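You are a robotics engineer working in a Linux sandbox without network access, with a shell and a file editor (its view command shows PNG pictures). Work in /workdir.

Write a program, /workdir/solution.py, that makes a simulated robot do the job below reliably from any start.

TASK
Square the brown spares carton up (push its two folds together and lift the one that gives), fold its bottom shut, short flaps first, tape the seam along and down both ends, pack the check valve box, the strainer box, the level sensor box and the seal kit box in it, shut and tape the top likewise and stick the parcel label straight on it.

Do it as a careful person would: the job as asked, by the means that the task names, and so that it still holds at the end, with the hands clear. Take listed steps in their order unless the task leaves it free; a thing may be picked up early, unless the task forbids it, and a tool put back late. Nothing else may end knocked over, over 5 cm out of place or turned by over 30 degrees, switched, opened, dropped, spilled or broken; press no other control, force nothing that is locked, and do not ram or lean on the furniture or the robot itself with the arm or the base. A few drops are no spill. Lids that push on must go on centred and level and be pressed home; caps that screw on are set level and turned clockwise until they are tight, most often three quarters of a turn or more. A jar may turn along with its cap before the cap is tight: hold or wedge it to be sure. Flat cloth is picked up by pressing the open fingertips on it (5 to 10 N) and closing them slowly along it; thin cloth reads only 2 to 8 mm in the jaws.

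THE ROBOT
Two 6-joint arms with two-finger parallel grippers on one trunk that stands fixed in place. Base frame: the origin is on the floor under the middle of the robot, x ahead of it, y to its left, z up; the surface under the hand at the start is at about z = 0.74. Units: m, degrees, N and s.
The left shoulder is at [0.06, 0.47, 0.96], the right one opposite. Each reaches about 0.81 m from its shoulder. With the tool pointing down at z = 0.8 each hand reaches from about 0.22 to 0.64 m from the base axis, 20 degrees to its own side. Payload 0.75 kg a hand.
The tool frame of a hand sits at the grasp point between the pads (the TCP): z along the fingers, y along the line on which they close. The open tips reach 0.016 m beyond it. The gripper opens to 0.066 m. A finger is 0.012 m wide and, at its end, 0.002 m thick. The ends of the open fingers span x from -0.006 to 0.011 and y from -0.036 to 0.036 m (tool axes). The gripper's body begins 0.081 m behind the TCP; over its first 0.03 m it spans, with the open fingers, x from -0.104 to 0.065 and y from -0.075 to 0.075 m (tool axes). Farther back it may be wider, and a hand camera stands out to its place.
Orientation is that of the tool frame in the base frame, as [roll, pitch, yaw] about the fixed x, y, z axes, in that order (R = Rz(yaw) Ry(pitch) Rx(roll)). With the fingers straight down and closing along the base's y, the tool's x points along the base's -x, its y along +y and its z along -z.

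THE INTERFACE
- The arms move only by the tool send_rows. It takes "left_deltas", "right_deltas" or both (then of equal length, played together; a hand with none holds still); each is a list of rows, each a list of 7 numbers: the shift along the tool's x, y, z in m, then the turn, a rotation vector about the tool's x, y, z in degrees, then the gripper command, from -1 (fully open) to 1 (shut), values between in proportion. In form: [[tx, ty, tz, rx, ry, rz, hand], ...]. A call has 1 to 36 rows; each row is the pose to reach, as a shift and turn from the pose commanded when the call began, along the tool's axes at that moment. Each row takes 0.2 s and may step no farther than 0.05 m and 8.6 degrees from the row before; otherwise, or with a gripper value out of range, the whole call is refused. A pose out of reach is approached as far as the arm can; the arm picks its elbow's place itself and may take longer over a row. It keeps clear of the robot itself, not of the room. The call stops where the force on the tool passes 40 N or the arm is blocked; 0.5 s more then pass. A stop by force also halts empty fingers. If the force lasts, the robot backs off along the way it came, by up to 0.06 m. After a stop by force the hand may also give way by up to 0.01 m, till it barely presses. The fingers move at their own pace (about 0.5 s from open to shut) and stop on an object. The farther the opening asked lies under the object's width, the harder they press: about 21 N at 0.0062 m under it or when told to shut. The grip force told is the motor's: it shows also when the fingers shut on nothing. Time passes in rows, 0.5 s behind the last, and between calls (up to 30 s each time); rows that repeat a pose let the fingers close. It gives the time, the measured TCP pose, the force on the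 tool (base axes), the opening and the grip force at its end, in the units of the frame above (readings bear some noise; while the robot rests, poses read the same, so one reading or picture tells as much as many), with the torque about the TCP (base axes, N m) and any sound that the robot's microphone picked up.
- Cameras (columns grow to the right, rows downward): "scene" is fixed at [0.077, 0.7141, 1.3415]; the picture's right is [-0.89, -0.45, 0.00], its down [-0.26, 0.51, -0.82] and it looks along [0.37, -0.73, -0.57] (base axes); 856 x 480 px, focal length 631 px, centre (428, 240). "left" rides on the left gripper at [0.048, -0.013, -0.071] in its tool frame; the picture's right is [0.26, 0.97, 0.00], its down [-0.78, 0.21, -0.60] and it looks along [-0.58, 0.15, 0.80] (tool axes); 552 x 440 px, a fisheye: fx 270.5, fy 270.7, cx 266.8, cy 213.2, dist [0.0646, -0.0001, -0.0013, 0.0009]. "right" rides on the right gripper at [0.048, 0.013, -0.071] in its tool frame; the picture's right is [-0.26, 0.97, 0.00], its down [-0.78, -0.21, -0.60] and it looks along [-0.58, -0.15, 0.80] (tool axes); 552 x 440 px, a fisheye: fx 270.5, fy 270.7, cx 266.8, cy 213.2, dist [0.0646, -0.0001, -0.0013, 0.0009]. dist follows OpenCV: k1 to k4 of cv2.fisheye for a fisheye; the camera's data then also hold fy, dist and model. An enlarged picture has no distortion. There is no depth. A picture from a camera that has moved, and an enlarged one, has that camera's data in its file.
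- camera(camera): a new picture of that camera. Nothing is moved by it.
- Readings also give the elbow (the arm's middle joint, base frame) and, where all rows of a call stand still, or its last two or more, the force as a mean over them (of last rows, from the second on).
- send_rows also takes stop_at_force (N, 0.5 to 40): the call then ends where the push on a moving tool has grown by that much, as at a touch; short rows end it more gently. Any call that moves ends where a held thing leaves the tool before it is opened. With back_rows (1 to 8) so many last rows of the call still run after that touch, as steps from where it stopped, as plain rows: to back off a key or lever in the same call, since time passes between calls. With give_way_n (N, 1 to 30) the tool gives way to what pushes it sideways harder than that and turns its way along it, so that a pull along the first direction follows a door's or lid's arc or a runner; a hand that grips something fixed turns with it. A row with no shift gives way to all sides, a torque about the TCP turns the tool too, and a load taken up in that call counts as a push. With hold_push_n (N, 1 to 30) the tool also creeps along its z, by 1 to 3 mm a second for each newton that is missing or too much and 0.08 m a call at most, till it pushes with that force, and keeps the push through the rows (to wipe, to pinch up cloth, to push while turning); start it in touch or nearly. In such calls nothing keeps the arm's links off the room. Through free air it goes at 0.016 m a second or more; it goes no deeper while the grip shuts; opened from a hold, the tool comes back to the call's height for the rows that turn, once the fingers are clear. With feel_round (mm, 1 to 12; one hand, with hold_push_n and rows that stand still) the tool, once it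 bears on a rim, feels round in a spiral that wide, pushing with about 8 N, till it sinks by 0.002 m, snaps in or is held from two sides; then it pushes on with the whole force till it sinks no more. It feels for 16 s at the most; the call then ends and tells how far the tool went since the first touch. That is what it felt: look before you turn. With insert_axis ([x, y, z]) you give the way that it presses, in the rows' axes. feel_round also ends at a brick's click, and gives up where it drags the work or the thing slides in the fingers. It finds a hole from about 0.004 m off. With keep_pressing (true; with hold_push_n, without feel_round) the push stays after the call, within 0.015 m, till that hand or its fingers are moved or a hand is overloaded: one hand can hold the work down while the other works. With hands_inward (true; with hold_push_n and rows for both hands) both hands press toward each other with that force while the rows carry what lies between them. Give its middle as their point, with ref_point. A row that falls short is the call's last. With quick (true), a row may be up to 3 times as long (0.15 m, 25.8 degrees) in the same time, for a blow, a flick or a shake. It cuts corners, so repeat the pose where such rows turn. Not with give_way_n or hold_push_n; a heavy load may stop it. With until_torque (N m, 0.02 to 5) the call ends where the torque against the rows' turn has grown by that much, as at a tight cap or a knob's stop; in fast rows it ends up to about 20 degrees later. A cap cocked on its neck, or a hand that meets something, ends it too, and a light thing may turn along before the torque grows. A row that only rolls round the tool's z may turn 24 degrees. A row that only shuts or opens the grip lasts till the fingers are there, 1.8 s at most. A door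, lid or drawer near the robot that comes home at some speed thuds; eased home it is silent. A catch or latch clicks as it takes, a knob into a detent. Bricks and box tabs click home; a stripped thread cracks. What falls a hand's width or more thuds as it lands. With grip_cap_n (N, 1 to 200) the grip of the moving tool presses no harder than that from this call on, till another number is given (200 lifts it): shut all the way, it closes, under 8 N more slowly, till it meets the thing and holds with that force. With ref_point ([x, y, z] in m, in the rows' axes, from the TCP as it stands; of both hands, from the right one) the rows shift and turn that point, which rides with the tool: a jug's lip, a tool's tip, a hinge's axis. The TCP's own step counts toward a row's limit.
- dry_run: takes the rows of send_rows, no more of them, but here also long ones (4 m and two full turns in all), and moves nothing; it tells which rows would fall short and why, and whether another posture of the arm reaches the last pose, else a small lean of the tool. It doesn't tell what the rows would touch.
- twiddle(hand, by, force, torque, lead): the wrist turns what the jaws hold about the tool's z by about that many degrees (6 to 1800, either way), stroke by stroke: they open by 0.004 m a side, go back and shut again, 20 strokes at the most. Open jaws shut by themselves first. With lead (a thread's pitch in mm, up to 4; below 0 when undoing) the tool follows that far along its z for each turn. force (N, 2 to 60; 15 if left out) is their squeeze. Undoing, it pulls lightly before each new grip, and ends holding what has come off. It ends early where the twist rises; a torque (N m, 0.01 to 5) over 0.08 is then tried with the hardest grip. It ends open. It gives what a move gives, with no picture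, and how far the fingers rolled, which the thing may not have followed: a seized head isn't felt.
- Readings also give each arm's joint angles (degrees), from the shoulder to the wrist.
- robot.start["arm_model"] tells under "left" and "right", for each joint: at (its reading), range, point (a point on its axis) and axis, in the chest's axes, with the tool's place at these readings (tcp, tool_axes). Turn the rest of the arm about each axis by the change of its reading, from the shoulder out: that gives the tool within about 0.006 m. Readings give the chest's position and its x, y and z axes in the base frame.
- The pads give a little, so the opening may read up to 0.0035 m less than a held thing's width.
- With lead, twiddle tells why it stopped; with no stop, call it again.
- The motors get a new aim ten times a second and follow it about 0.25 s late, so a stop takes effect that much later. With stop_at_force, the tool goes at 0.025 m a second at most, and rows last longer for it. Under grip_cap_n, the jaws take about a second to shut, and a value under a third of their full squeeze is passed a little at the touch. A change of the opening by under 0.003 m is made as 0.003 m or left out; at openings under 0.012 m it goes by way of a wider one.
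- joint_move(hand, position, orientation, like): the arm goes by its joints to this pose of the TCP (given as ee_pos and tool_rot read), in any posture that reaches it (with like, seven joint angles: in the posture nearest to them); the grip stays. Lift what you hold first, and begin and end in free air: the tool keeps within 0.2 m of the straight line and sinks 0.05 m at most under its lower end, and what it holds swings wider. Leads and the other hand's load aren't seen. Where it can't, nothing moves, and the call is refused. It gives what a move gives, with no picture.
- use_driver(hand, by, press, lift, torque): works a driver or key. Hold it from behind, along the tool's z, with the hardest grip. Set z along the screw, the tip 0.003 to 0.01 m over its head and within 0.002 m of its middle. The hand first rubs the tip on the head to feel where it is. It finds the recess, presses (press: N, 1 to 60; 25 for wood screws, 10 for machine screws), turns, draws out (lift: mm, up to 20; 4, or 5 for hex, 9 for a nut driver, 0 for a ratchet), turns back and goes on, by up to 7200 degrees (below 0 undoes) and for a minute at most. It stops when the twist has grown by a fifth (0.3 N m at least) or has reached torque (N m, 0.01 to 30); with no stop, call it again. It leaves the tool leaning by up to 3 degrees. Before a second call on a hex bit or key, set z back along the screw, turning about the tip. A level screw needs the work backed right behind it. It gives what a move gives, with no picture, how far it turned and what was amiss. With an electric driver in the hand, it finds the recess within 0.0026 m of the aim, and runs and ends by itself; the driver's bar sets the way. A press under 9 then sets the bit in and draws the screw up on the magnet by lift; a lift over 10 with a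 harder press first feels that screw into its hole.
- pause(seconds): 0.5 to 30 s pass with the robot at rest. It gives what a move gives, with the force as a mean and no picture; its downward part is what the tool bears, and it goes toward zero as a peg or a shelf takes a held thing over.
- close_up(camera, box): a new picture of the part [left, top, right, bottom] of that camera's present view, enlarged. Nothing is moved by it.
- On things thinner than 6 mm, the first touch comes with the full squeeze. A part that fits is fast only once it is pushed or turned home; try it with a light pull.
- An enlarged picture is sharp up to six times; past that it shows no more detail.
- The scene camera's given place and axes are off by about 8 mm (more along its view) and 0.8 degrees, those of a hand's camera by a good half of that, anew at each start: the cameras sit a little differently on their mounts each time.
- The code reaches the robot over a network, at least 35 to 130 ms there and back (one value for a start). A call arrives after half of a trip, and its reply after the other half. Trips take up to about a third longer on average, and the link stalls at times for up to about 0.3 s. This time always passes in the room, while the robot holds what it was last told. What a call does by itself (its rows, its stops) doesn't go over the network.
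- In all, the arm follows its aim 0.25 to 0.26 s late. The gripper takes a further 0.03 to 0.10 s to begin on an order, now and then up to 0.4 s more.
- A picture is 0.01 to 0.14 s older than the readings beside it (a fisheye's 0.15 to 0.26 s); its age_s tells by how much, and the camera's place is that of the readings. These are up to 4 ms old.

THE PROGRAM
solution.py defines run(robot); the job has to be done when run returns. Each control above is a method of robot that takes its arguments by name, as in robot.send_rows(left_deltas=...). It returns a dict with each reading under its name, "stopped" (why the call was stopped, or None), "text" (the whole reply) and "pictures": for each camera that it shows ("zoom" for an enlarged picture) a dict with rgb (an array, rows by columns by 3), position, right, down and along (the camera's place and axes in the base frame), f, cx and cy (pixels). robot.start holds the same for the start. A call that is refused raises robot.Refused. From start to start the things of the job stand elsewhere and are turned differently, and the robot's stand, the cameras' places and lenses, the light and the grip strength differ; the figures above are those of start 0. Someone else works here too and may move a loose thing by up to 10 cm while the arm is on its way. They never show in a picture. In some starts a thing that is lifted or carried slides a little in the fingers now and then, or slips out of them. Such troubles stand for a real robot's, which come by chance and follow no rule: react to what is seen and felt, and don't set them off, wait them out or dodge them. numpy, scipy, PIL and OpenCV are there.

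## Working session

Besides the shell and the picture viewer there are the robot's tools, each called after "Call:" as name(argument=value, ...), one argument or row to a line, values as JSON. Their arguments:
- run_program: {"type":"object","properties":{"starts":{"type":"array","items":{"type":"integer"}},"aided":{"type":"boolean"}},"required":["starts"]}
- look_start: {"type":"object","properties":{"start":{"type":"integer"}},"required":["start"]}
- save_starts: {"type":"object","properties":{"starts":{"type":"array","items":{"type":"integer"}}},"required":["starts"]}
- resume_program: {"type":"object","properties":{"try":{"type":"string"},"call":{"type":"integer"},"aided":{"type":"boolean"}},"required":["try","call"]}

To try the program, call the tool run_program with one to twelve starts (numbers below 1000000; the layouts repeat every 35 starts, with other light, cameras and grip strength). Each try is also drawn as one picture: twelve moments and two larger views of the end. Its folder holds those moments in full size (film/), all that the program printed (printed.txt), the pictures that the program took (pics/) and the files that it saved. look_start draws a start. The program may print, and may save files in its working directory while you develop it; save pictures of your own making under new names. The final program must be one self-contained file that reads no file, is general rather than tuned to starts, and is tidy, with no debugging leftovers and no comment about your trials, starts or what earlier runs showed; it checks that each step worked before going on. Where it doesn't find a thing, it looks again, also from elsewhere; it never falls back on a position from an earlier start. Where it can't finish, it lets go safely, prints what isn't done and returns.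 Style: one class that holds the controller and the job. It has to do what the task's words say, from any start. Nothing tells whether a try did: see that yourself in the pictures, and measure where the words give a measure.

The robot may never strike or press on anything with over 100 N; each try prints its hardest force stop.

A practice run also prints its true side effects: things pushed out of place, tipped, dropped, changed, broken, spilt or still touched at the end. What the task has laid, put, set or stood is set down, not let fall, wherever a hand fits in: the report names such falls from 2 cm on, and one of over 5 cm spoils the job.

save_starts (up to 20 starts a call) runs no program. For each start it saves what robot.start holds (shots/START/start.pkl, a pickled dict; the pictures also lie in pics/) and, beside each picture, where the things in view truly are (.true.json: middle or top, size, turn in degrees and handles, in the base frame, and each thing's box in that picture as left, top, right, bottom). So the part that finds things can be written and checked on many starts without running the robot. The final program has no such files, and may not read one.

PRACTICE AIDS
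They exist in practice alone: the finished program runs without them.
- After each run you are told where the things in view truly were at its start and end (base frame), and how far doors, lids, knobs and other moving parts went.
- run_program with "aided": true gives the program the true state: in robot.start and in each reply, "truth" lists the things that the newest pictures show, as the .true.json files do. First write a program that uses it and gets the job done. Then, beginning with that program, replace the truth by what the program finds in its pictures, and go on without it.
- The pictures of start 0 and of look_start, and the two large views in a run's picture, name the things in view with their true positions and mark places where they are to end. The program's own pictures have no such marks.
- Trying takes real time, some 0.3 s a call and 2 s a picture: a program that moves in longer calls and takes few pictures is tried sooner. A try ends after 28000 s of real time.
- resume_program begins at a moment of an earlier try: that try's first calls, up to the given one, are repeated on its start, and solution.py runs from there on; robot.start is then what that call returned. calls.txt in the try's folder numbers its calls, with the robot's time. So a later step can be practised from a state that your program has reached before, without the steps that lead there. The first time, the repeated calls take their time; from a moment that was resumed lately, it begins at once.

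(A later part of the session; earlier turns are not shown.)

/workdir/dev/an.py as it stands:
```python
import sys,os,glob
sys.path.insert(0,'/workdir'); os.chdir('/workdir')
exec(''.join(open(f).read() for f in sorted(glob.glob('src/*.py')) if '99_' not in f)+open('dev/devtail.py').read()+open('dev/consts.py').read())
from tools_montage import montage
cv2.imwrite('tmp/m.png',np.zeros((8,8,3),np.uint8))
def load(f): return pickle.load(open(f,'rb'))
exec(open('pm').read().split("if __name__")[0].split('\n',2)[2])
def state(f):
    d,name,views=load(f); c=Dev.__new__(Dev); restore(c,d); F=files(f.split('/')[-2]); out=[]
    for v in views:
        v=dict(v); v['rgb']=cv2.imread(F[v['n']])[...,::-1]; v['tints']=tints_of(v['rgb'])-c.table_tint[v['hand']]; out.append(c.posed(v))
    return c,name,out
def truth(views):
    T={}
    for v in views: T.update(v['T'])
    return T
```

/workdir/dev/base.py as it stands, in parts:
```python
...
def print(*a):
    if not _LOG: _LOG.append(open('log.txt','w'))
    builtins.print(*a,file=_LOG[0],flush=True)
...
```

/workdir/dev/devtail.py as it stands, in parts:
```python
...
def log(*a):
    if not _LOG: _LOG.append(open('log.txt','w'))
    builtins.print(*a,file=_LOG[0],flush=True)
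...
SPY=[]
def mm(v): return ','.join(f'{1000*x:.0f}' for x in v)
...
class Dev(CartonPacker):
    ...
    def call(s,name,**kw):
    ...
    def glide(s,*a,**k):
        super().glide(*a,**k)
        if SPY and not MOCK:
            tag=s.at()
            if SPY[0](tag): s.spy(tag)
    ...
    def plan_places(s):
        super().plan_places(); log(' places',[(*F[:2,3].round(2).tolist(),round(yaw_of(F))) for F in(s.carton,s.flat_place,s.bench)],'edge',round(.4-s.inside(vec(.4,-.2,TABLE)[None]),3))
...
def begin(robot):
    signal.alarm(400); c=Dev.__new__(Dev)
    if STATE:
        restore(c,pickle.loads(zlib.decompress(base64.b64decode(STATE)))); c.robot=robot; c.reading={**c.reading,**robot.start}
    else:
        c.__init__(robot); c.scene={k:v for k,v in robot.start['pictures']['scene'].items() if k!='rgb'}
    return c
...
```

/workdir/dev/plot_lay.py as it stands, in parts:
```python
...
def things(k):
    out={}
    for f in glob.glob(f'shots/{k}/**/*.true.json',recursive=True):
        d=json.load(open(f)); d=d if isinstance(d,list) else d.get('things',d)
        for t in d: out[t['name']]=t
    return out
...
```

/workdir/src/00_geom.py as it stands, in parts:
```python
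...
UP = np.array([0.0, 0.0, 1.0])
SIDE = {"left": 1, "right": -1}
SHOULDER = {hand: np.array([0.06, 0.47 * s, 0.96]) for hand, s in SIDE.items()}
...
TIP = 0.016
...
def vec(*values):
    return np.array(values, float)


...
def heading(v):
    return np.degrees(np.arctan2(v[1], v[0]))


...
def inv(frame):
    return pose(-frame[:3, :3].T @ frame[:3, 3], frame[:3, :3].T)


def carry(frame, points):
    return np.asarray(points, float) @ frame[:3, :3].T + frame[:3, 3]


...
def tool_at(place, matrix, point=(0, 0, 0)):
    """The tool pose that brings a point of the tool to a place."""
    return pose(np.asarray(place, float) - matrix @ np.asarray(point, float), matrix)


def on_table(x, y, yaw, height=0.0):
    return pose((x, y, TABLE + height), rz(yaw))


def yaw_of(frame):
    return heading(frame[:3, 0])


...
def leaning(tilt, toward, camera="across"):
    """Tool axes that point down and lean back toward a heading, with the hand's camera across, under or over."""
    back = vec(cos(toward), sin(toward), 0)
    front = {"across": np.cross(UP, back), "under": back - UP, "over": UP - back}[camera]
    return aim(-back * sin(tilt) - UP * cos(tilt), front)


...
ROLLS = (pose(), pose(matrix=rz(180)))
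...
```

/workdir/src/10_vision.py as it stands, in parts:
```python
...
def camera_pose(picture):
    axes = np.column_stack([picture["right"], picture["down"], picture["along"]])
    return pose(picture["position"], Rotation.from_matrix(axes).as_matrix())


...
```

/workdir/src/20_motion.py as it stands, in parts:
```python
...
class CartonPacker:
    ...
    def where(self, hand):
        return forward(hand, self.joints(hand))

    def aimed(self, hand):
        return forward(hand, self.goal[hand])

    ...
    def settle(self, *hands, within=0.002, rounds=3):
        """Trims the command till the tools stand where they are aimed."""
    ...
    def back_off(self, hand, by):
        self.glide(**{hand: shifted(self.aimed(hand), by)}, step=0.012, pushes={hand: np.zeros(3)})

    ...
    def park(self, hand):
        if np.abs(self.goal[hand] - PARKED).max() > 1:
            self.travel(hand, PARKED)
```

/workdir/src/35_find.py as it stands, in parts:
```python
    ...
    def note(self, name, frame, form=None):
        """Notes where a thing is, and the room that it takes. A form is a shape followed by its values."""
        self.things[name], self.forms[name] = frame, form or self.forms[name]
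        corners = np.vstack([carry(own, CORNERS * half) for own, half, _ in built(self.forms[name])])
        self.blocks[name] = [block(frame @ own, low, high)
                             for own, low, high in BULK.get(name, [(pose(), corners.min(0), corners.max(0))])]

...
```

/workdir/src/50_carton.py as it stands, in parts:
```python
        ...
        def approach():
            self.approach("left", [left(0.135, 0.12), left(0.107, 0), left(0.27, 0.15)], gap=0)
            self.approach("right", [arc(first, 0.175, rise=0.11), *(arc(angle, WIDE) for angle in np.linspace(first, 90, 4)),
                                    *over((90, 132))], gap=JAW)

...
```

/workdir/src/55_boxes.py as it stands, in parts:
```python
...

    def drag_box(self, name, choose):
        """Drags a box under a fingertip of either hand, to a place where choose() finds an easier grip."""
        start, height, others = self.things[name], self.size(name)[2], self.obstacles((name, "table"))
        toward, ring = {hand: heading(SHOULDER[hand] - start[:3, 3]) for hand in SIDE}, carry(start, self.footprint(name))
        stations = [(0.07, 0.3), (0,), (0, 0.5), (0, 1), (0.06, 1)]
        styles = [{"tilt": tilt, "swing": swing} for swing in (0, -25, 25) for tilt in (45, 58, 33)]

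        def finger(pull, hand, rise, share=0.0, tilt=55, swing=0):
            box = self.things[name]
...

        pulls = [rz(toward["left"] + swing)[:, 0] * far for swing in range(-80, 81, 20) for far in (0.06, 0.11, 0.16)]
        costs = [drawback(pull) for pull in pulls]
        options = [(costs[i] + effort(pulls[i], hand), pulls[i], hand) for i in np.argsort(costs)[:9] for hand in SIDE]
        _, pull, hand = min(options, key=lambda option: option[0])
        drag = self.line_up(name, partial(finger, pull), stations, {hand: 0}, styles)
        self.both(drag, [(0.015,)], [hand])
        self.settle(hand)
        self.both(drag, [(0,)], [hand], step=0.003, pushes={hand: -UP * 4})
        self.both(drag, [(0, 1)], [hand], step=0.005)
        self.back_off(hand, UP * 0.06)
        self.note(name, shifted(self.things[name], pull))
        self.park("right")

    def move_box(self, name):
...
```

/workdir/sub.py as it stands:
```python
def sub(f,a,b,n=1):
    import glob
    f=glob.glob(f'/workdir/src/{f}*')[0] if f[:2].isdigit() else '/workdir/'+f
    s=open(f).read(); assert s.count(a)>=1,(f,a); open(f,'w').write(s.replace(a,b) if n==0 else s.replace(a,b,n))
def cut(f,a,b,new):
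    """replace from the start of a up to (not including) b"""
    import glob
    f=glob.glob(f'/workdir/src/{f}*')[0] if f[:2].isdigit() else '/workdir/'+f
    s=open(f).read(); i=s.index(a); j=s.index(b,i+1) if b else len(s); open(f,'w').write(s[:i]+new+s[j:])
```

View /workdir/tmp/m.png

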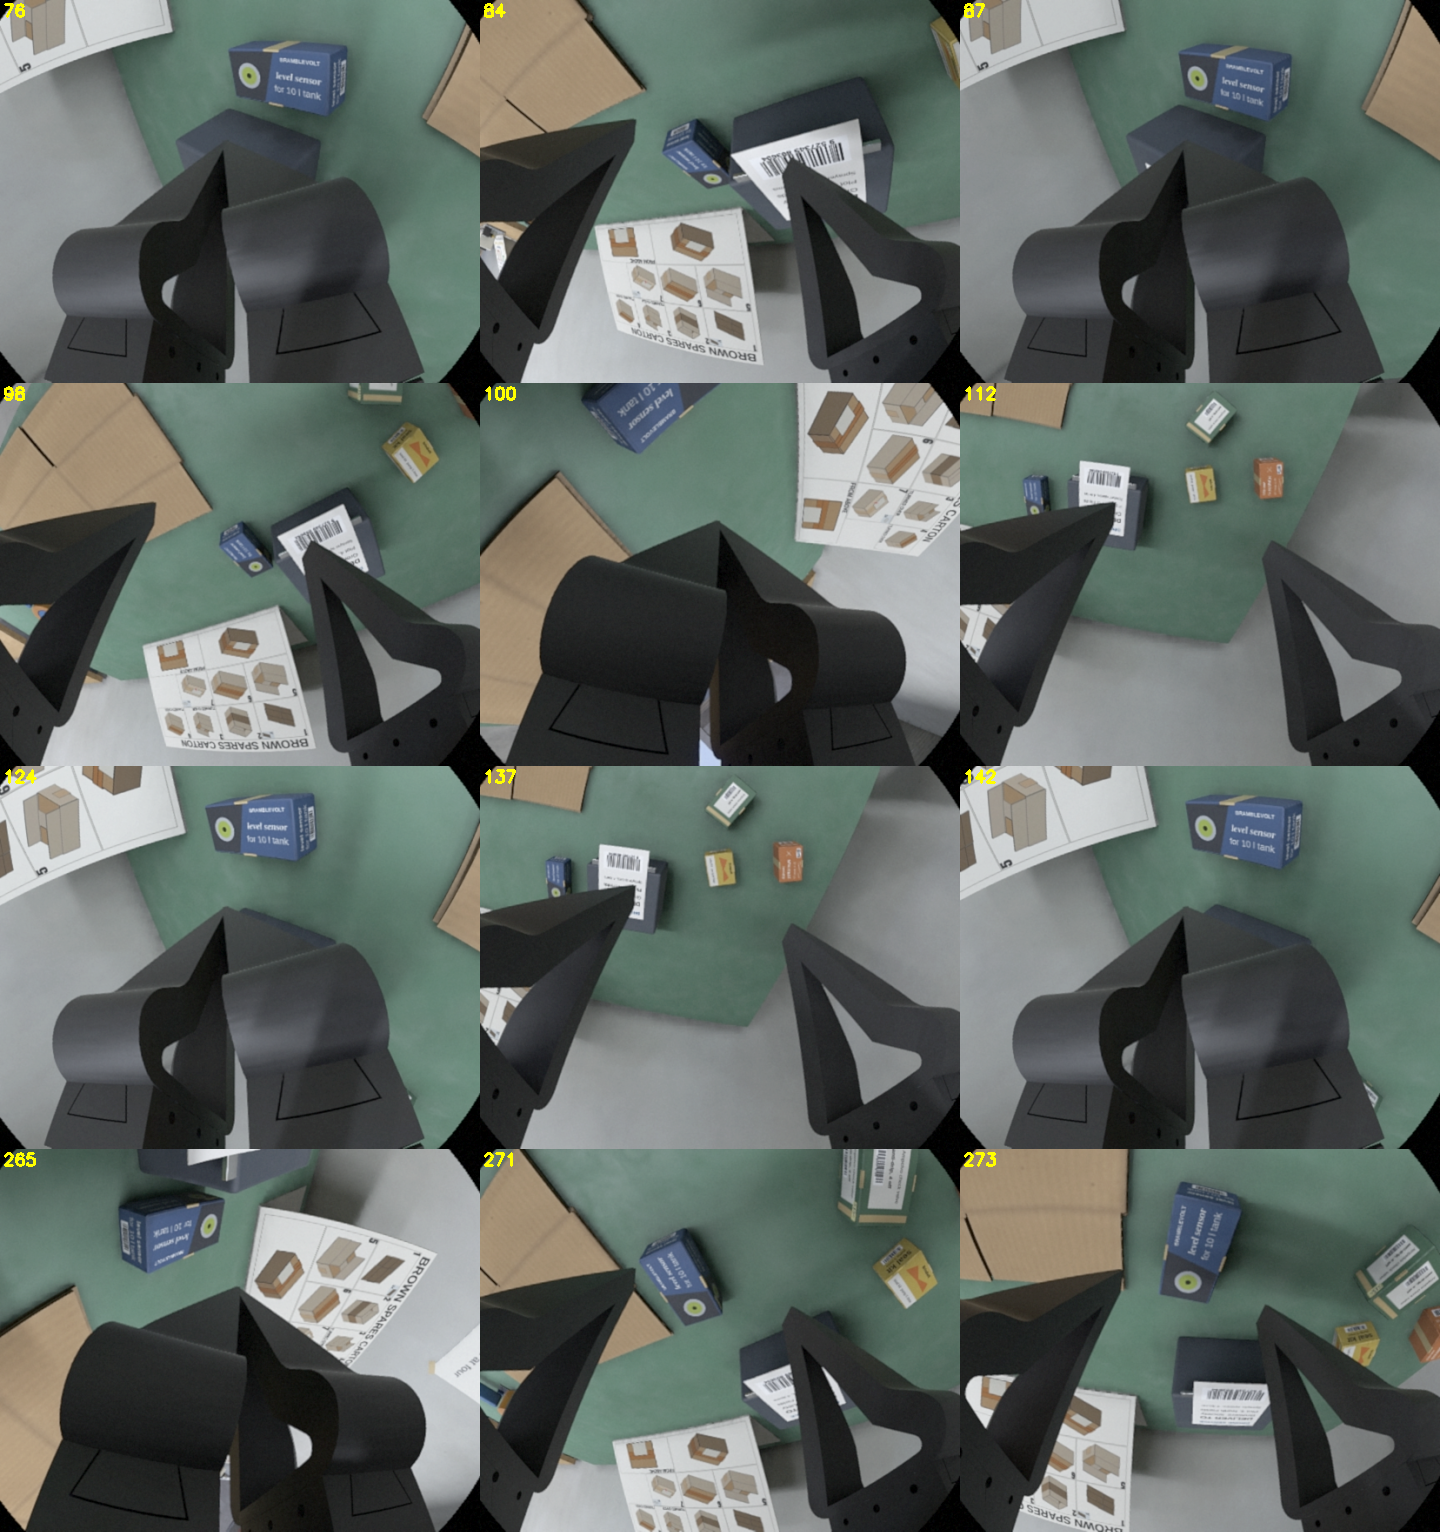

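```bash
cd /workdir; cat > tmp/a5.py <<'E'
exec(open('dev/an.py').read())
for r in ('071_start156','069_start121'):
  for f in sorted(glob.glob(f'runs/{r}/r0*leve.pkl'))[:32]:
    d,name,views=load(f); F=d['things'].get(name)
    if F is not None: print(f[-13:-8],[v['hand'][0] for v in views],mm(F[:3,3]),round(yaw_of(F)))
E
OMP_NUM_THREADS=1 timeout 200 python3 tmp/a5.py | awk '{printf "%s | ", $0} NR%3==0{print ""}'; grep -n "BOXES =" -A2 src/00_geom.py; ls runs/071_start156; cat src/35_find.py
```

```text
r0076 ['r'] 599,-30,740 -171 | r0084 ['l'] 545,-4,734 -173 | r0087 ['r'] 600,-23,737 -179 | 
r0096 ['l'] 488,-17,734 -176 | r0098 ['l'] 488,-17,734 -176 | r0100 ['l'] 582,-19,738 -176 | 
r0106 ['l'] 457,-113,738 -176 | r0108 ['l'] 457,-113,738 -176 | r0112 ['l', 'l'] 457,-113,738 -176 | 
r0114 ['l'] 636,-69,740 174 | r0124 ['r'] 642,-68,738 -179 | r0131 ['l'] 490,-4,734 -176 | 
r0133 ['l'] 490,-4,734 -176 | r0137 ['l', 'l'] 490,-4,734 -176 | r0139 ['l'] 635,-61,740 -173 | 
r0142 ['r'] 637,-64,738 179 | r0152 ['l'] 533,-19,733 -179 | r0155 ['r'] 616,-48,737 177 | 
r0163 ['l'] 511,-1,734 -180 | r0165 ['l'] 511,-1,734 -180 | r0175 ['r'] 611,-38,739 177 | 
r0184 ['l'] 511,4,733 178 | r0186 ['l'] 511,4,733 178 | r0189 ['r'] 608,-33,739 177 | 
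r0196 ['l'] 554,-12,734 176 | r0199 ['r'] 607,-31,736 172 | r0209 ['l'] 457,31,733 175 | 
r0211 ['l'] 457,31,733 175 | r0215 ['l', 'l'] 457,31,733 175 | r0217 ['l'] 598,-25,739 162 | 
r0227 ['r'] 598,-29,737 171 | r0073 ['r'] 596,-29,741 -173 | r0080 ['l'] 550,-63,734 -173 | 
r0083 ['r'] 587,-43,736 -176 | r0092 ['l'] 468,75,735 -173 | r0094 ['l'] 473,63,736 162 | 
r0099 ['l'] 474,65,738 165 | r0342 ['l', 'l', 'r', 'r'] 600,380,740 -164 | r0372 ['l', 'l', 'r', 'r'] 598,377,738 -165 | 
r0402 ['l', 'l', 'r', 'r'] 597,375,739 -167 | r0432 ['l', 'l', 'r', 'r'] 598,377,739 -165 | r0462 ['l', 'l', 'r', 'r'] 598,377,738 -165 | 
r0492 ['l', 'l', 'r', 'r'] 598,378,738 -164 | 44:BOXES = {"check valve": (0.07, 0.045, 0.035), "strainer": (0.06, 0.04, 0.04),
45-         "level sensor": (0.08, 0.04, 0.03), "seal kit": (0.055, 0.045, 0.028)}
46-SLOTS = {"check valve": (0.01, -0.029), "strainer": (0.013, 0.031),
calls.txt
film
film.png
log.txt
pics
printed.txt
r0010cart.pkl
r0045chec.pkl
r0045gun.pkl
r0045labe.pkl
r0045leaf.pkl
r0045leve.pkl
r0045seal.pkl
r0045stra.pkl
r0047stra.pkl
r0049stra.pkl
r0063chec.pkl
r0065chec.pkl
r0076leve.pkl
r0084leve.pkl
r0087leve.pkl
r0096leve.pkl
r0098leve.pkl
r0100leve.pkl
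r0106leve.pkl
r0108leve.pkl
r0112leve.pkl
r0114leve.pkl
r0121cart.pkl
r0124leve.pkl
r0131leve.pkl
r0133leve.pkl
r0137leve.pkl
r0139leve.pkl
r0142leve.pkl
r0152leve.pkl
r0155leve.pkl
r0163leve.pkl
r0165leve.pkl
r0172cart.pkl
r0175leve.pkl
r0184leve.pkl
r0186leve.pkl
r0189leve.pkl
r0196leve.pkl
r0199leve.pkl
r0209leve.pkl
r0211leve.pkl
r0215leve.pkl
r0217leve.pkl
r0224cart.pkl
r0227leve.pkl
r0235leve.pkl
r0237leve.pkl
r0241leve.pkl
r0243leve.pkl
r0246leve.pkl
r0255leve.pkl
r0257leve.pkl
r0261leve.pkl
r0263leve.pkl
r0265leve.pkl
r0271leve.pkl
r0273leve.pkl
r0277leve.pkl
r0292cart.pkl
r0302cart.pkl
r0320cart.pkl
r0323cart.pkl
r0334cart.pkl
r0338cart.pkl
r0348cart.pkl
r0352cart.pkl
r0376cart.pkl
r0378gun.pkl
r0387held.pkl
r0414held.pkl
r0425cart.pkl
r0431gun.pkl
r0433gun.pkl
r0437cart.pkl
r0451cart.pkl
r0454cart.pkl
r0466cart.pkl
r0470cart.pkl
r0482cart.pkl
r0485cart.pkl
r0487chec.pkl
r0489chec.pkl
r0503cart.pkl
r0505stra.pkl
r0507stra.pkl
r0524cart.pkl
r0526leve.pkl
r0528leve.pkl
r0541cart.pkl
r0543seal.pkl
r0546seal.pkl
r0560cart.pkl
r0560in.pkl
r0564cart.pkl
r0576cart.pkl
r0582cart.pkl
r0606cart.pkl
r0608gun.pkl
r0615held.pkl
r0639held.pkl
r0648cart.pkl
r0655labe.pkl
r0697cart.pkl
r0699gun.pkl
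r0701gun.pkl
solution.py
state_aside.pkl
state_label.pkl
state_lay.pkl
state_pack.pkl
state_shortsb.pkl
state_shortst.pkl
state_splay.pkl
state_square.pkl
state_stand.pkl
state_survey.pkl
state_tapeb.pkl
state_tapet.pkl
state_tidy.pkl
state_upright.pkl

    def sighting(self, hand, target, distance, axes):
        """The tool pose from which the hand's camera sees a point over the fingertips."""
        return tool_at(target, axes, self.mount[hand][:3, 3] + unit((-0.36, 0, 0.93)) * distance)

    def look_at(self, hand, target, distance, toward=None, tilts=(10, 25, 40)):
        toward = heading(SHOULDER[hand] - target) if toward is None else toward
        views = [(far, tilt, swing) for far in (1, 1.25) for tilt in tilts for swing in (0, -25, 25)]
        ways = [[self.sighting(hand, target, distance * far, leaning(tilt, toward + swing, "under"))]
                for far, tilt, swing in views]
        costs = [far + abs(tilt - tilts[0]) / 60 + abs(swing) / 80 for far, tilt, swing in views]
        self.approach(hand, *ways, gap=JAW, costs=costs, without=())
        return self.look(hand)

    def overview(self, hands):
        """Pictures of the table from high up."""
        views = []
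        for hand in hands:
            for x in (0.3, 0.49):
                self.approach(hand, [pose((x, 0.28 * SIDE[hand] - 0.08, 1.08), leaning(0, 180, "under"))], gap=JAW)
                views.append(self.look(hand))
        return views

    def varied_views(self, hand, target, count=6):
        """Pictures of a point from postures that differ as much as can be."""
        tools = [self.sighting(hand, target, distance, leaning(tilt, toward) @ rz(roll))
                 for tilt, distance in ((10, 0.36), (25, 0.25), (35, 0.45), (45, 0.33), (60, 0.27), (60, 0.45))
                 for toward in range(0, 360, 30) for roll in range(0, 360, 60)]
        options = np.array([q for tool in tools if tool[0, 3] > 0.22 for q, in postures(hand, [tool])
                            if abs(q[3]) < 110 and q[0] > -5 and q[2] < 135 and strain(q[None]) < 0.1
                            and self.room(hand, q).min() > 0.02])
        chosen, weights, views = [self.goal[hand]], vec(1, 2, 2, 0.5, 1, 0.4), []
        for _ in range(count):
            chosen.append(options[cdist(options * weights, chosen * weights).min(1).argmax()])
        del chosen[0]
        while chosen:
            self.travel(hand, chosen.pop(np.abs(chosen - self.goal[hand]).max(1).argmin()))
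            views.append(self.look(hand))
        return views

    # ---- finding things

    @property
    def carton(self):
        return self.things["carton"]

    def note(self, name, frame, form=None):
        """Notes where a thing is, and the room that it takes. A form is a shape followed by its values."""
        self.things[name], self.forms[name] = frame, form or self.forms[name]
        corners = np.vstack([carry(own, CORNERS * half) for own, half, _ in built(self.forms[name])])
        self.blocks[name] = [block(frame @ own, low, high)
                             for own, low, high in BULK.get(name, [(pose(), corners.min(0), corners.max(0))])]

    def expect_carton(self, frame, form, mishaps=()):
        """Notes how the carton should be after a step, and the other forms that it may have taken."""
        self.note("carton", frame, form)
        self.mishaps["carton"] = list(mishaps)

    def judge(self, name, guess, form, views):
        """Fits a thing to the pictures from a guess (x, y, yaw). Gives how well they agree, its frame and its form."""
        (shape, *values), (_, height, step) = form, MODELS[name]

        def parts(x, y, yaw, rise, *values):
            return placed(on_table(x, y, yaw, height + rise), shape(*values))

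        nearest = min(np.linalg.norm(view["pose"][:3, 3] - on_table(*guess, height)[:3, 3]) for view in views)
        reaches = [reach for reach in (24, 12, 6) if reach < 6 or reach * nearest < 400 * step] + [4, 3]
        values, met, _ = fit(parts, (*guess, 0, *values), (step, step, 8, 0.003, *FORM_LEEWAY.get(shape, ())), views, reaches)
        return (met * cover(skin(parts(*values), step / 2), pose(), views)[0],
                on_table(*values[:3], height + values[3]), (shape, *values[4:]))

    def recognise(self, name, views, anywhere=False, least=None):
        """Searches pictures for a thing, near its last place or anywhere. Notes it and tells if it was found."""
        (_, height, step), last = MODELS[name], self.things.get(name)
        area, yaws = grid((0.2, -0.85), (0.9, 0.65), step), np.arange(0, 360, 15.0)
        if last is not None and not anywhere:
            area = area[np.linalg.norm(area[:, :2] - last[:2, 3], axis=1) < 0.13]
        if name in ("carton", "leaflet"):
            yaws = np.arange(-45, 46, 7.5) + (90 * (name == "carton") if last is None else yaw_of(last))
        others, level = self.obstacles((name, *BOXES, "gun", "table", "unknown")), area + UP * (TABLE + 0.005)
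        area = area[(distances([self.tabletop], level)[0] < 0) & (distances(others, level).min(0) > 0.008)]
        fits = [(0, 0, None, None)]
        for searching in (True,) if last is None else (False, True):
            for form in dict.fromkeys([self.forms[name], *self.mishaps[name]]):
                if max(one[0] for one in fits) < 1.6 * LEAST_MATCH[name]:
                    guesses = search(built(form), height, views, area, yaws, step) if searching else [place_of(last)]
                    for match, frame, fitted in (self.judge(name, guess, form, views) for guess in guesses):
                        surprise = last is not None and (apart(last, frame) > 0.03 or form != self.forms[name])
                        fits.append((match, match * (0.8 if surprise else 1), frame, fitted))
        fits = [one[1:] for one in fits if one[0] > (least or LEAST_MATCH[name])]
        if fits:
            self.note(name, *max(fits, key=lambda one: one[0])[1:])
        return bool(fits)

    def inspect(self, name, *hands):
        """Finds a thing from places that show it well. If it is gone, looks closely at what is most like it."""
        for distance, lost in ((1, name not in self.things), (1.4, False), (1, True)):
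            if lost and not self.recognise(name, self.overview(hands), anywhere=True, least=0.06):
                break
            corners = np.vstack([carry(inv(frame), CORNERS * half) for frame, half in self.blocks[name]])
            radius = np.linalg.norm(corners - corners.mean(0), axis=1).max()
            views = [self.look_at(hand, corners.mean(0), distance * (0.17 + radius)) for hand in hands]
            if self.recognise(name, views):
                return views
        raise Trouble(f"the {name} is nowhere to be seen")

    def confirm(self, name, hand):
        """A last look at a thing from close by."""
        expected, seen = self.things[name], self.recognise(name, [self.look(hand)])
        if apart(expected, self.things[name]) > 0.015 or not (seen or self.tries):
            raise Trouble(f"the {name} is no longer where it was")

    def close_in(self, name, hands, approach):
        """Approaches a thing and looks at it again. If it is not found where expected, inspects it and begins anew."""
        for _ in range(4):
            expected, form, result = self.things[name], self.forms[name], approach()
            if self.recognise(name, [self.look(hand) for hand in hands]) and apart(expected, self.things[name]) < 0.018:
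                return result
            self.note(name, expected, form)
            self.inspect(name, *(SIDE if name == "carton" else hands))
            if apart(expected, self.things[name]) < 0.012:
                return approach()
        raise Trouble(f"the {name} does not stay in its place")

    def outline_table(self, views):
        cells = grid((0.1, -1), (1.1, 0.8), 0.008) + UP * TABLE
        green = np.array([likeness(tints_at(view, project(view, cells[None]))[0], 0) for view in views])
        cells = cells[np.nansum(green, 0) > 0.5 * np.isfinite(green).sum(0) + 0.3]
        middle, size, yaw = cv2.minAreaRect(np.float32(cells[:, :2]))
        self.tabletop = block(on_table(*middle, yaw), (*-vec(*size) / 2, -1), (*vec(*size) / 2, 1))

    def survey(self):
        """Calibrates both arms on the flat carton, and finds the table's outline and all that lies on it."""
        self.blocks["unknown"] = [block(pose(), (0, -1, 0), (1, 1, TABLE + 0.08)), block(pose(), (0.62, -1, 0), (1, 1, 1.05))]
        for _ in range(3):
            views = self.overview(SIDE)
            self.calibrate(views)
            self.outline_table(views)
            if not self.recognise("carton", views, anywhere=True, least=0.2):
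                continue
            for hand in SIDE:
                self.park(OTHER[hand])
                views += self.varied_views(hand, carry(self.carton, (-0.075, 0, 0)))
            self.note("carton", self.calibrate(views, place_of(self.carton)))
            if self.judge("carton", place_of(self.carton), (flat_shape,), views)[0] > 0.65:
                break
        else:
            raise Trouble("the flat carton is not seen well enough to calibrate the arms")
        self.park("right")
        self.outline_table(views)
        for name in list(MODELS)[1:]:
            if not (self.recognise(name, views[:4], True) or self.recognise(name, views, True)):
                self.inspect(name, "left" if name in (*BOXES, "label") else "right")
        del self.blocks["unknown"]
```

```bash
cd /workdir; cat > tmp/e35.py <<'E'
from sub import *
sub('55','''    def drag_box(self, name, choose):''','''    def drag_box(self, name, choose, force):''')
sub('55','''pushes={hand: -UP * 4})''','''pushes={hand: -UP * force})''')
sub('55','''        for _ in range(3):
            if choose()[0] > 9:
                self.drag_box(name, choose)
''','''        for force in (6, 9, 12):
            if choose()[0] > 9:
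                self.drag_box(name, choose, force)
''')
E
PYTHONPATH=. python3 tmp/e35.py; cat > dev/z8.py <<'E'
def spy(s,tag):
    p=s.scene; X=carry(inv(camera_pose(p)),s.things['level sensor'][:3,3]); u=X[:2]/X[2]*p['f']+(p['cx'],p['cy']); w=110; h=62
    x=int(np.clip(u[0],w,856-w)); y=int(np.clip(u[1],h,480-h)); s.call('close_up',camera='scene',box=[x-w,y-h,x+w,y+h]); t=s.T.get('level sensor box')
    h=min(SIDE,key=lambda h:s.where(h)[2,3]); W=s.where(h)
    log(f'  <{s.n}>',tag,h,'lag',mm((W-s.aimed(h))[:3,3]),'tip',mm(carry(W,(0,0,TIP))),'z',W[:3,2].round(2),'q',s.goal[h].round(),t and (mm(t['centre']),t['yaw']))
def run(robot):
    Dev.spy=spy
    SPY.append(lambda tag: tag[:4]=='drag')
    c=begin(robot); c.plan_places(); c.move_box('level sensor')
E
./mk dev/z8.py 071_start156 survey
```

```text
resume call 45
```

Call:
resume_program(
  try="071_start156",
  call=45,
  aided=true,
)

```text
start 156: the program crashed; ended at 226 s after 55 calls; force stops 0; side effects: none; picture: runs/073_start156/film.png
truly, at the start (base frame, m): brown spares carton middle [0.369, -0.116, 0.742], turned -96.0 degrees; check valve box middle [0.354, 0.087, 0.757], turned -89.0 degrees; brown spares carton inside top [0.327, -0.111, 0.818], turned -96.0 degrees; strainer box middle [0.355, 0.201, 0.76], turned -157.0 degrees; level sensor box middle [0.598, -0.027, 0.755], turned -173.0 degrees; seal kit box middle [0.548, 0.236, 0.754], turned 24.0 degrees; parcel label middle [0.59, 0.089, 0.815], turned -88.0 degrees; brown spares carton left wall middle [0.372, -0.081, 0.748], turned to 2.0 degrees (shut 90.0, open 0.0); brown spares carton left bottom flap middle [0.29, -0.072, 0.748], turned to 0.0 degrees (shut 90.0, open 0.0); brown spares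 carton front bottom flap middle [0.283, -0.107, 0.742], turned to 0.0 degrees (shut 90.0, open 0.0); brown spares carton left top flap middle [0.454, -0.09, 0.748], turned to 0.0 degrees (shut 90.0, open 0.0); brown spares carton back wall middle [0.352, -0.265, 0.751], turned to 178.0 degrees (shut 90.0, open 0.0); brown spares carton back bottom flap middle [0.266, -0.256, 0.751], turned to 0.0 degrees (shut 90.0, open 0.0); brown spares carton front top flap middle [0.454, -0.125, 0.742], turned to 0.0 degrees (shut 90.0, open 0.0); brown spares carton back top flap middle [0.438, -0.274, 0.751], turned to 0.0 degrees (shut 90.0, open 0.0); brown spares carton right wall middle [0.348, -0.3, 0.744], turned to 2.0 degrees (shut 90.0, open 0.0)
truly, at the end (base frame, m): check valve box middle [0.354, 0.087, 0.757], turned -89.0 degrees; brown spares carton inside top [0.327, -0.111, 0.818], turned -96.0 degrees; strainer box middle [0.355, 0.201, 0.76], turned -157.0 degrees; level sensor box middle [0.645, -0.067, 0.755], turned -173.0 degrees; seal kit box middle [0.548, 0.236, 0.754], turned 24.0 degrees; parcel label middle [0.59, 0.089, 0.815], turned -88.0 degrees; label feeder middle [0.616, 0.09, 0.777], turned -88.0 degrees; brown spares carton left top flap middle [0.454, -0.09, 0.748], turned to 0.0 degrees (shut 90.0, open 0.0); brown spares carton front top flap middle [0.454, -0.125, 0.742], turned to 0.0 degrees (shut 90.0, open 0.0); brown spares carton left wall middle [0.372, -0.081, 0.748], turned to 2.0 degrees (shut 90.0, open 0.0); brown spares carton left bottom flap middle [0.29, -0.072, 0.748], turned to 0.0 degrees (shut 90.0, open 0.0); brown spares carton front bottom flap middle [0.283, -0.107, 0.742], turned to 0.0 degrees (shut 90.0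, open 0.0); brown spares carton back top flap middle [0.438, -0.274, 0.751], turned to 0.0 degrees (shut 90.0, open 0.0); brown spares carton back wall middle [0.352, -0.265, 0.751], turned to 178.0 degrees (shut 90.0, open 0.0); brown spares carton right top flap middle [0.43, -0.309, 0.744], turned to -0.0 degrees (shut 90.0, open 0.0); brown spares carton right wall middle [0.348, -0.3, 0.744], turned to 2.0 degrees (shut 90.0, open 0.0)
truly, parts that move: brown spares carton left wall turns from 90 (shut) to 0 (open) degrees: 2 at the start, 2 to 2 on the way, 2 at the end; brown spares carton left bottom flap turns from 90 (shut) to 0 (open) degrees: 0 at the start, 0 to 0 on the way, 0 at the end; brown spares carton front bottom flap turns from 90 (shut) to 0 (open) degrees: 0 at the start, 0 to 0 on the way, 0 at the end; brown spares carton left top flap turns from 90 (shut) to 0 (open) degrees: 0 at the start, 0 to 0 on the way, 0 at the end; brown spares carton back wall turns from 90 (shut) to 0 (open) degrees: 178 at the start, 178 to 178 on the way, 178 at the end; brown spares carton back bottom flap turns from 90 (shut) to 0 (open) degrees: 0 at the start, 0 to 0 on the way, 0 at the end; brown spares carton front top flap turns from 90 (shut) to 0 (open) degrees: 0 at the start, 0 to 0 on the way, 0 at the end; brown spares carton back top flap turns from 90 (shut) to 0 (open) degrees: 0 at the start, 0 to 0 on the way, 0 at the end
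Traceback (most recent call last):
  File "solution.py", line 2422, in run
    c=begin(robot); c.plan_places(); c.move_box('level sensor')
                                     ~~~~~~~~~~^^^^^^^^^^^^^^^^
  File "solution.py", line 1767, in move_box
    self.take_box(name, choose)
    ~~~~~~~~~~~~~^^^^^^^^^^^^^^
  File "solution.py", line 1684, in take_box
    held = self.close_in(name, ["left"], approach)
  File "solution.py", line 1230, in close_in
    expected, form, result = self.things[name], self.forms[name], approach()
                                                                  ~~~~~~~~^^
  File "solution.py", line 1680, in approach
    raise Trouble(f"the {name} box is out of reach")
<run_path>.Trouble: the level sensor box is out of reach
```

```bash
cd /workdir; cut -c1-200 runs/073_start156/log.txt; ./pm 073_start156 3 0.6 $(grep -o "<[0-9]*>" runs/073_start156/log.txt | tr -d '<>' | head -12)
```

```text
 places [(0.37, -0.12, 84), (0.36, -0.09, 93), (0.36, -0.05, 100)] edge 0.22
 [47] level clo 49/49/10/12 mv -2,-2,-1 err -3,1,-6,0
  <49> drag_box32 right lag -1,1,2 tip 588,-28,780 z [ 0.68  0.18 -0.71] q [ 47.  58.  58. -46.  32. -24.] ('598,-27,755', -173.0)
  <52> drag_box34 right lag 2,-1,1 tip 591,-30,765 z [ 0.69  0.17 -0.7 ] q [ 47.  60.  58. -48.  31. -22.] ('599,-27,755', -173.0)
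  <54> drag_box35 right lag -3,-5,-13 tip 531,-11,750 z [ 0.68  0.16 -0.72] q [ 53.  56.  66. -55.  32. -10.] ('598,-26,755', -173.0)
  <56> drag_box36 right lag -1,-1,-6 tip 533,-7,818 z [ 0.69  0.16 -0.71] q [ 53.  50.  67. -48.  36. -18.] ('598,-26,755', -173.0)
 [59] level ins 1/15/29/7 NO
 [61] level ins 0/13/35/8 mv -51,30,2 err -2,2,-2,2
 [64] level clo 49/49/12/11 mv -0,1,-2 err -2,2,-6,0
  <66> drag_box32 right lag 1,-1,2 tip 590,-30,780 z [ 0.68  0.17 -0.71] q [ 47.  58.  59. -46.  31. -24.] ('598,-26,755', -173.0)
  <71> drag_box34 right lag -1,1,0 tip 588,-29,764 z [ 0.69  0.18 -0.7 ] q [ 47.  60.  58. -48.  31. -22.] ('598,-26,755', -173.0)
  <73> drag_box35 right lag -6,-3,-11 tip 527,-9,752 z [ 0.67  0.17 -0.72] q [ 53.  56.  66. -56.  32. -10.] ('592,-20,755', -174.0)
  <75> drag_box36 right lag -5,-1,-13 tip 528,-7,810 z [ 0.67  0.17 -0.72] q [ 53.  49.  67. -48.  36. -18.] ('592,-20,755', -174.0)
 [78] level ins 1/15/14/34 mv -48,22,0 err -3,1,-3,1
 [81] level clo 48/49/10/26 mv 2,1,-1 err -1,2,-6,0
  <83> drag_box32 right lag 1,0,0 tip 582,-23,779 z [ 0.68  0.18 -0.71] q [ 47.  58.  59. -47.  31. -24.] ('645,-67,755', -173.0)
  <85> drag_box34 right lag -5,-7,-19 tip 576,-30,744 z [ 0.67  0.17 -0.73] q [ 47.  60.  59. -48.  30. -22.] ('645,-67,755', -173.0)
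  <87> drag_box35 right lag -5,-11,-25 tip 428,27,738 z [ 0.66  0.15 -0.73] q [ 64.  53.  72. -60.  38.   3.] ('645,-67,755', -173.0)
  <89> drag_box36 right lag -2,-3,-9 tip 432,35,814 z [ 0.68  0.17 -0.72] q [ 64.  46.  73. -54.  41.  -5.] ('645,-67,755', -173.0)
 [92] level ins 0/6/4/6 NO
 [94] level ins 0/2/5/4 NO
 [98] level ins 0/44/29/17 mv -186,129,7 err 0,1,0,6
 [100] level ins 39/38/10/12 mv -6,3,-7 err -6,4,-1,-1
```

```bash
cd /workdir; cat > dev/z8.py <<'E'
def box(s):
    s.call('camera',camera='scene'); t=s.T.get('level sensor box')
    if not t:
        s.call('camera',camera='right'); t=s.T.get('level sensor box')
    return np.array(t['centre'])
def run(robot):
    c=begin(robot); c.plan_places(); c.park('left'); name='level sensor'
    for hand,tilt,cam,gap in(('right',60,'across',0),('right',52,'across',0),('right',45,'across',0),('right',45,'under',0),('right',38,'across',0),('right',60,'under',0),('right',32,'across',0),('right',45,'across',0)):
        B=box(c); c.note(name,on_table(*B[:2],-173)); pull=vec(-.015,0,0); tw=heading(SHOULDER[hand]-B)-20
        def f(rise,share=0): return tool_at(B+UP*(.009+rise)+pull*share,leaning(tilt,tw,cam),(0,0,TIP))
        try:
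            w=c.approach(hand,*[[f(.05)@r,f(0)@r,f(0,1)@r] for r in ROLLS],gap=0,without=(name,)); r=ROLLS[w]
            c.glide(**{hand:f(.015)@r}); c.settle(hand); c.glide(**{hand:f(0)@r},step=.003,pushes={hand:-UP*6}); a=carry(c.where(hand),(0,0,TIP))
            c.glide(**{hand:f(0,1)@r},step=.005); b=carry(c.where(hand),(0,0,TIP)); c.back_off(hand,UP*.06)
            log(hand,tilt,cam,'roll',w,'tip',mm(a),'moved',mm(b-a),'box',mm(B),'moved',mm(box(c)-B))
        except Trouble as e: log(hand,tilt,cam,e)
E
./mk dev/z8.py 071_start156 survey
```

```text
resume call 45
```

Call:
resume_program(
  try="071_start156",
  call=45,
  aided=true,
)

```text
start 156: the program ran to its end; ended at 208 s after 68 calls; force stops 0; side effects: none; picture: runs/074_start156/film.png
truly, at the start (base frame, m): brown spares carton middle [0.369, -0.116, 0.742], turned -96.0 degrees; check valve box middle [0.354, 0.087, 0.757], turned -89.0 degrees; brown spares carton inside top [0.327, -0.111, 0.818], turned -96.0 degrees; strainer box middle [0.355, 0.201, 0.76], turned -157.0 degrees; level sensor box middle [0.598, -0.027, 0.755], turned -173.0 degrees; seal kit box middle [0.548, 0.236, 0.754], turned 24.0 degrees; parcel label middle [0.59, 0.089, 0.815], turned -88.0 degrees; brown spares carton left wall middle [0.372, -0.081, 0.748], turned to 2.0 degrees (shut 90.0, open 0.0); brown spares carton left bottom flap middle [0.29, -0.072, 0.748], turned to 0.0 degrees (shut 90.0, open 0.0); brown spares carton front bottom flap middle [0.283, -0.107, 0.742], turned to 0.0 degrees (shut 90.0, open 0.0); brown spares carton left top flap middle [0.454, -0.09, 0.748], turned to 0.0 degrees (shut 90.0, open 0.0); brown spares carton back wall middle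 [0.352, -0.265, 0.751], turned to 178.0 degrees (shut 90.0, open 0.0); brown spares carton back bottom flap middle [0.266, -0.256, 0.751], turned to 0.0 degrees (shut 90.0, open 0.0); brown spares carton front top flap middle [0.454, -0.125, 0.742], turned to 0.0 degrees (shut 90.0, open 0.0); brown spares carton back top flap middle [0.438, -0.274, 0.751], turned to 0.0 degrees (shut 90.0, open 0.0); brown spares carton right wall middle [0.348, -0.3, 0.744], turned to 2.0 degrees (shut 90.0, open 0.0)
truly, at the end (base frame, m): brown spares carton middle [0.369, -0.116, 0.742], turned -96.0 degrees; check valve box middle [0.354, 0.087, 0.757], turned -89.0 degrees; brown spares carton inside top [0.327, -0.111, 0.818], turned -96.0 degrees; strainer box middle [0.355, 0.201, 0.76], turned -157.0 degrees; level sensor box middle [0.546, -0.032, 0.755], turned -173.0 degrees; seal kit box middle [0.548, 0.236, 0.754], turned 24.0 degrees; parcel label middle [0.59, 0.089, 0.815], turned -88.0 degrees; brown spares carton left top flap middle [0.454, -0.09, 0.748], turned to 0.0 degrees (shut 90.0, open 0.0); brown spares carton front top flap middle [0.454, -0.125, 0.742], turned to 0.0 degrees (shut 90.0, open 0.0); label feeder middle [0.616, 0.09, 0.777], turned -88.0 degrees; brown spares carton left wall middle [0.372, -0.081, 0.748], turned to 2.0 degrees (shut 90.0, open 0.0); brown spares carton left bottom flap middle [0.29, -0.072, 0.748], turned to 0.0 degrees (shut 90.0, open 0.0); brown spares carton front bottom flap middle [0.283, -0.107, 0.742], turned to 0.0 degrees (shut 90.0, open 0.0); brown spares carton back top flap middle [0.438, -0.274, 0.751], turned to 0.0 degrees (shut 90.0, open 0.0); brown spares carton back wall middle [0.352, -0.265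, 0.751], turned to 178.0 degrees (shut 90.0, open 0.0); brown spares carton right top flap middle [0.43, -0.309, 0.744], turned to -0.0 degrees (shut 90.0, open 0.0)
truly, parts that move: brown spares carton left wall turns from 90 (shut) to 0 (open) degrees: 2 at the start, 2 to 2 on the way, 2 at the end; brown spares carton left bottom flap turns from 90 (shut) to 0 (open) degrees: 0 at the start, 0 to 0 on the way, 0 at the end; brown spares carton front bottom flap turns from 90 (shut) to 0 (open) degrees: 0 at the start, 0 to 0 on the way, 0 at the end; brown spares carton left top flap turns from 90 (shut) to 0 (open) degrees: 0 at the start, 0 to 0 on the way, 0 at the end; brown spares carton back wall turns from 90 (shut) to 0 (open) degrees: 178 at the start, 178 to 178 on the way, 178 at the end; brown spares carton back bottom flap turns from 90 (shut) to 0 (open) degrees: 0 at the start, 0 to 0 on the way, 0 at the end; brown spares carton front top flap turns from 90 (shut) to 0 (open) degrees: 0 at the start, 0 to 0 on the way, 0 at the end; brown spares carton back top flap turns from 90 (shut) to 0 (open) degrees: 0 at the start, 0 to 0 on the way, 0 at the end
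```

```bash
cd /workdir; cut -c1-200 runs/074_start156/log.txt
```

```text
 places [(0.37, -0.12, 84), (0.36, -0.09, 93), (0.36, -0.05, 100)] edge 0.22
right 60 across roll 0 tip 598,-28,765 moved -10,-3,2 box 598,-27,755 moved -6,-1,0
right 52 across roll 0 tip 592,-28,765 moved -13,-2,1 box 592,-28,755 moved -11,-1,0
right 45 across roll 0 tip 583,-30,765 moved -13,-1,0 box 581,-29,755 moved -2,0,0
right 45 under roll 0 tip 582,-27,771 moved -15,1,1 box 579,-29,755 moved 0,-1,0
right 38 across roll 1 tip 580,-31,766 moved -11,-2,0 box 579,-30,755 moved -15,-2,0
right 60 under roll 0 tip 567,-30,772 moved -13,0,1 box 564,-32,755 moved 0,0,0
right 32 across roll 1 tip 563,-34,766 moved -13,-1,-1 box 564,-32,755 moved -16,0,0
right 45 across roll 0 tip 547,-32,766 moved -11,-1,1 box 548,-32,755 moved -2,0,0
```

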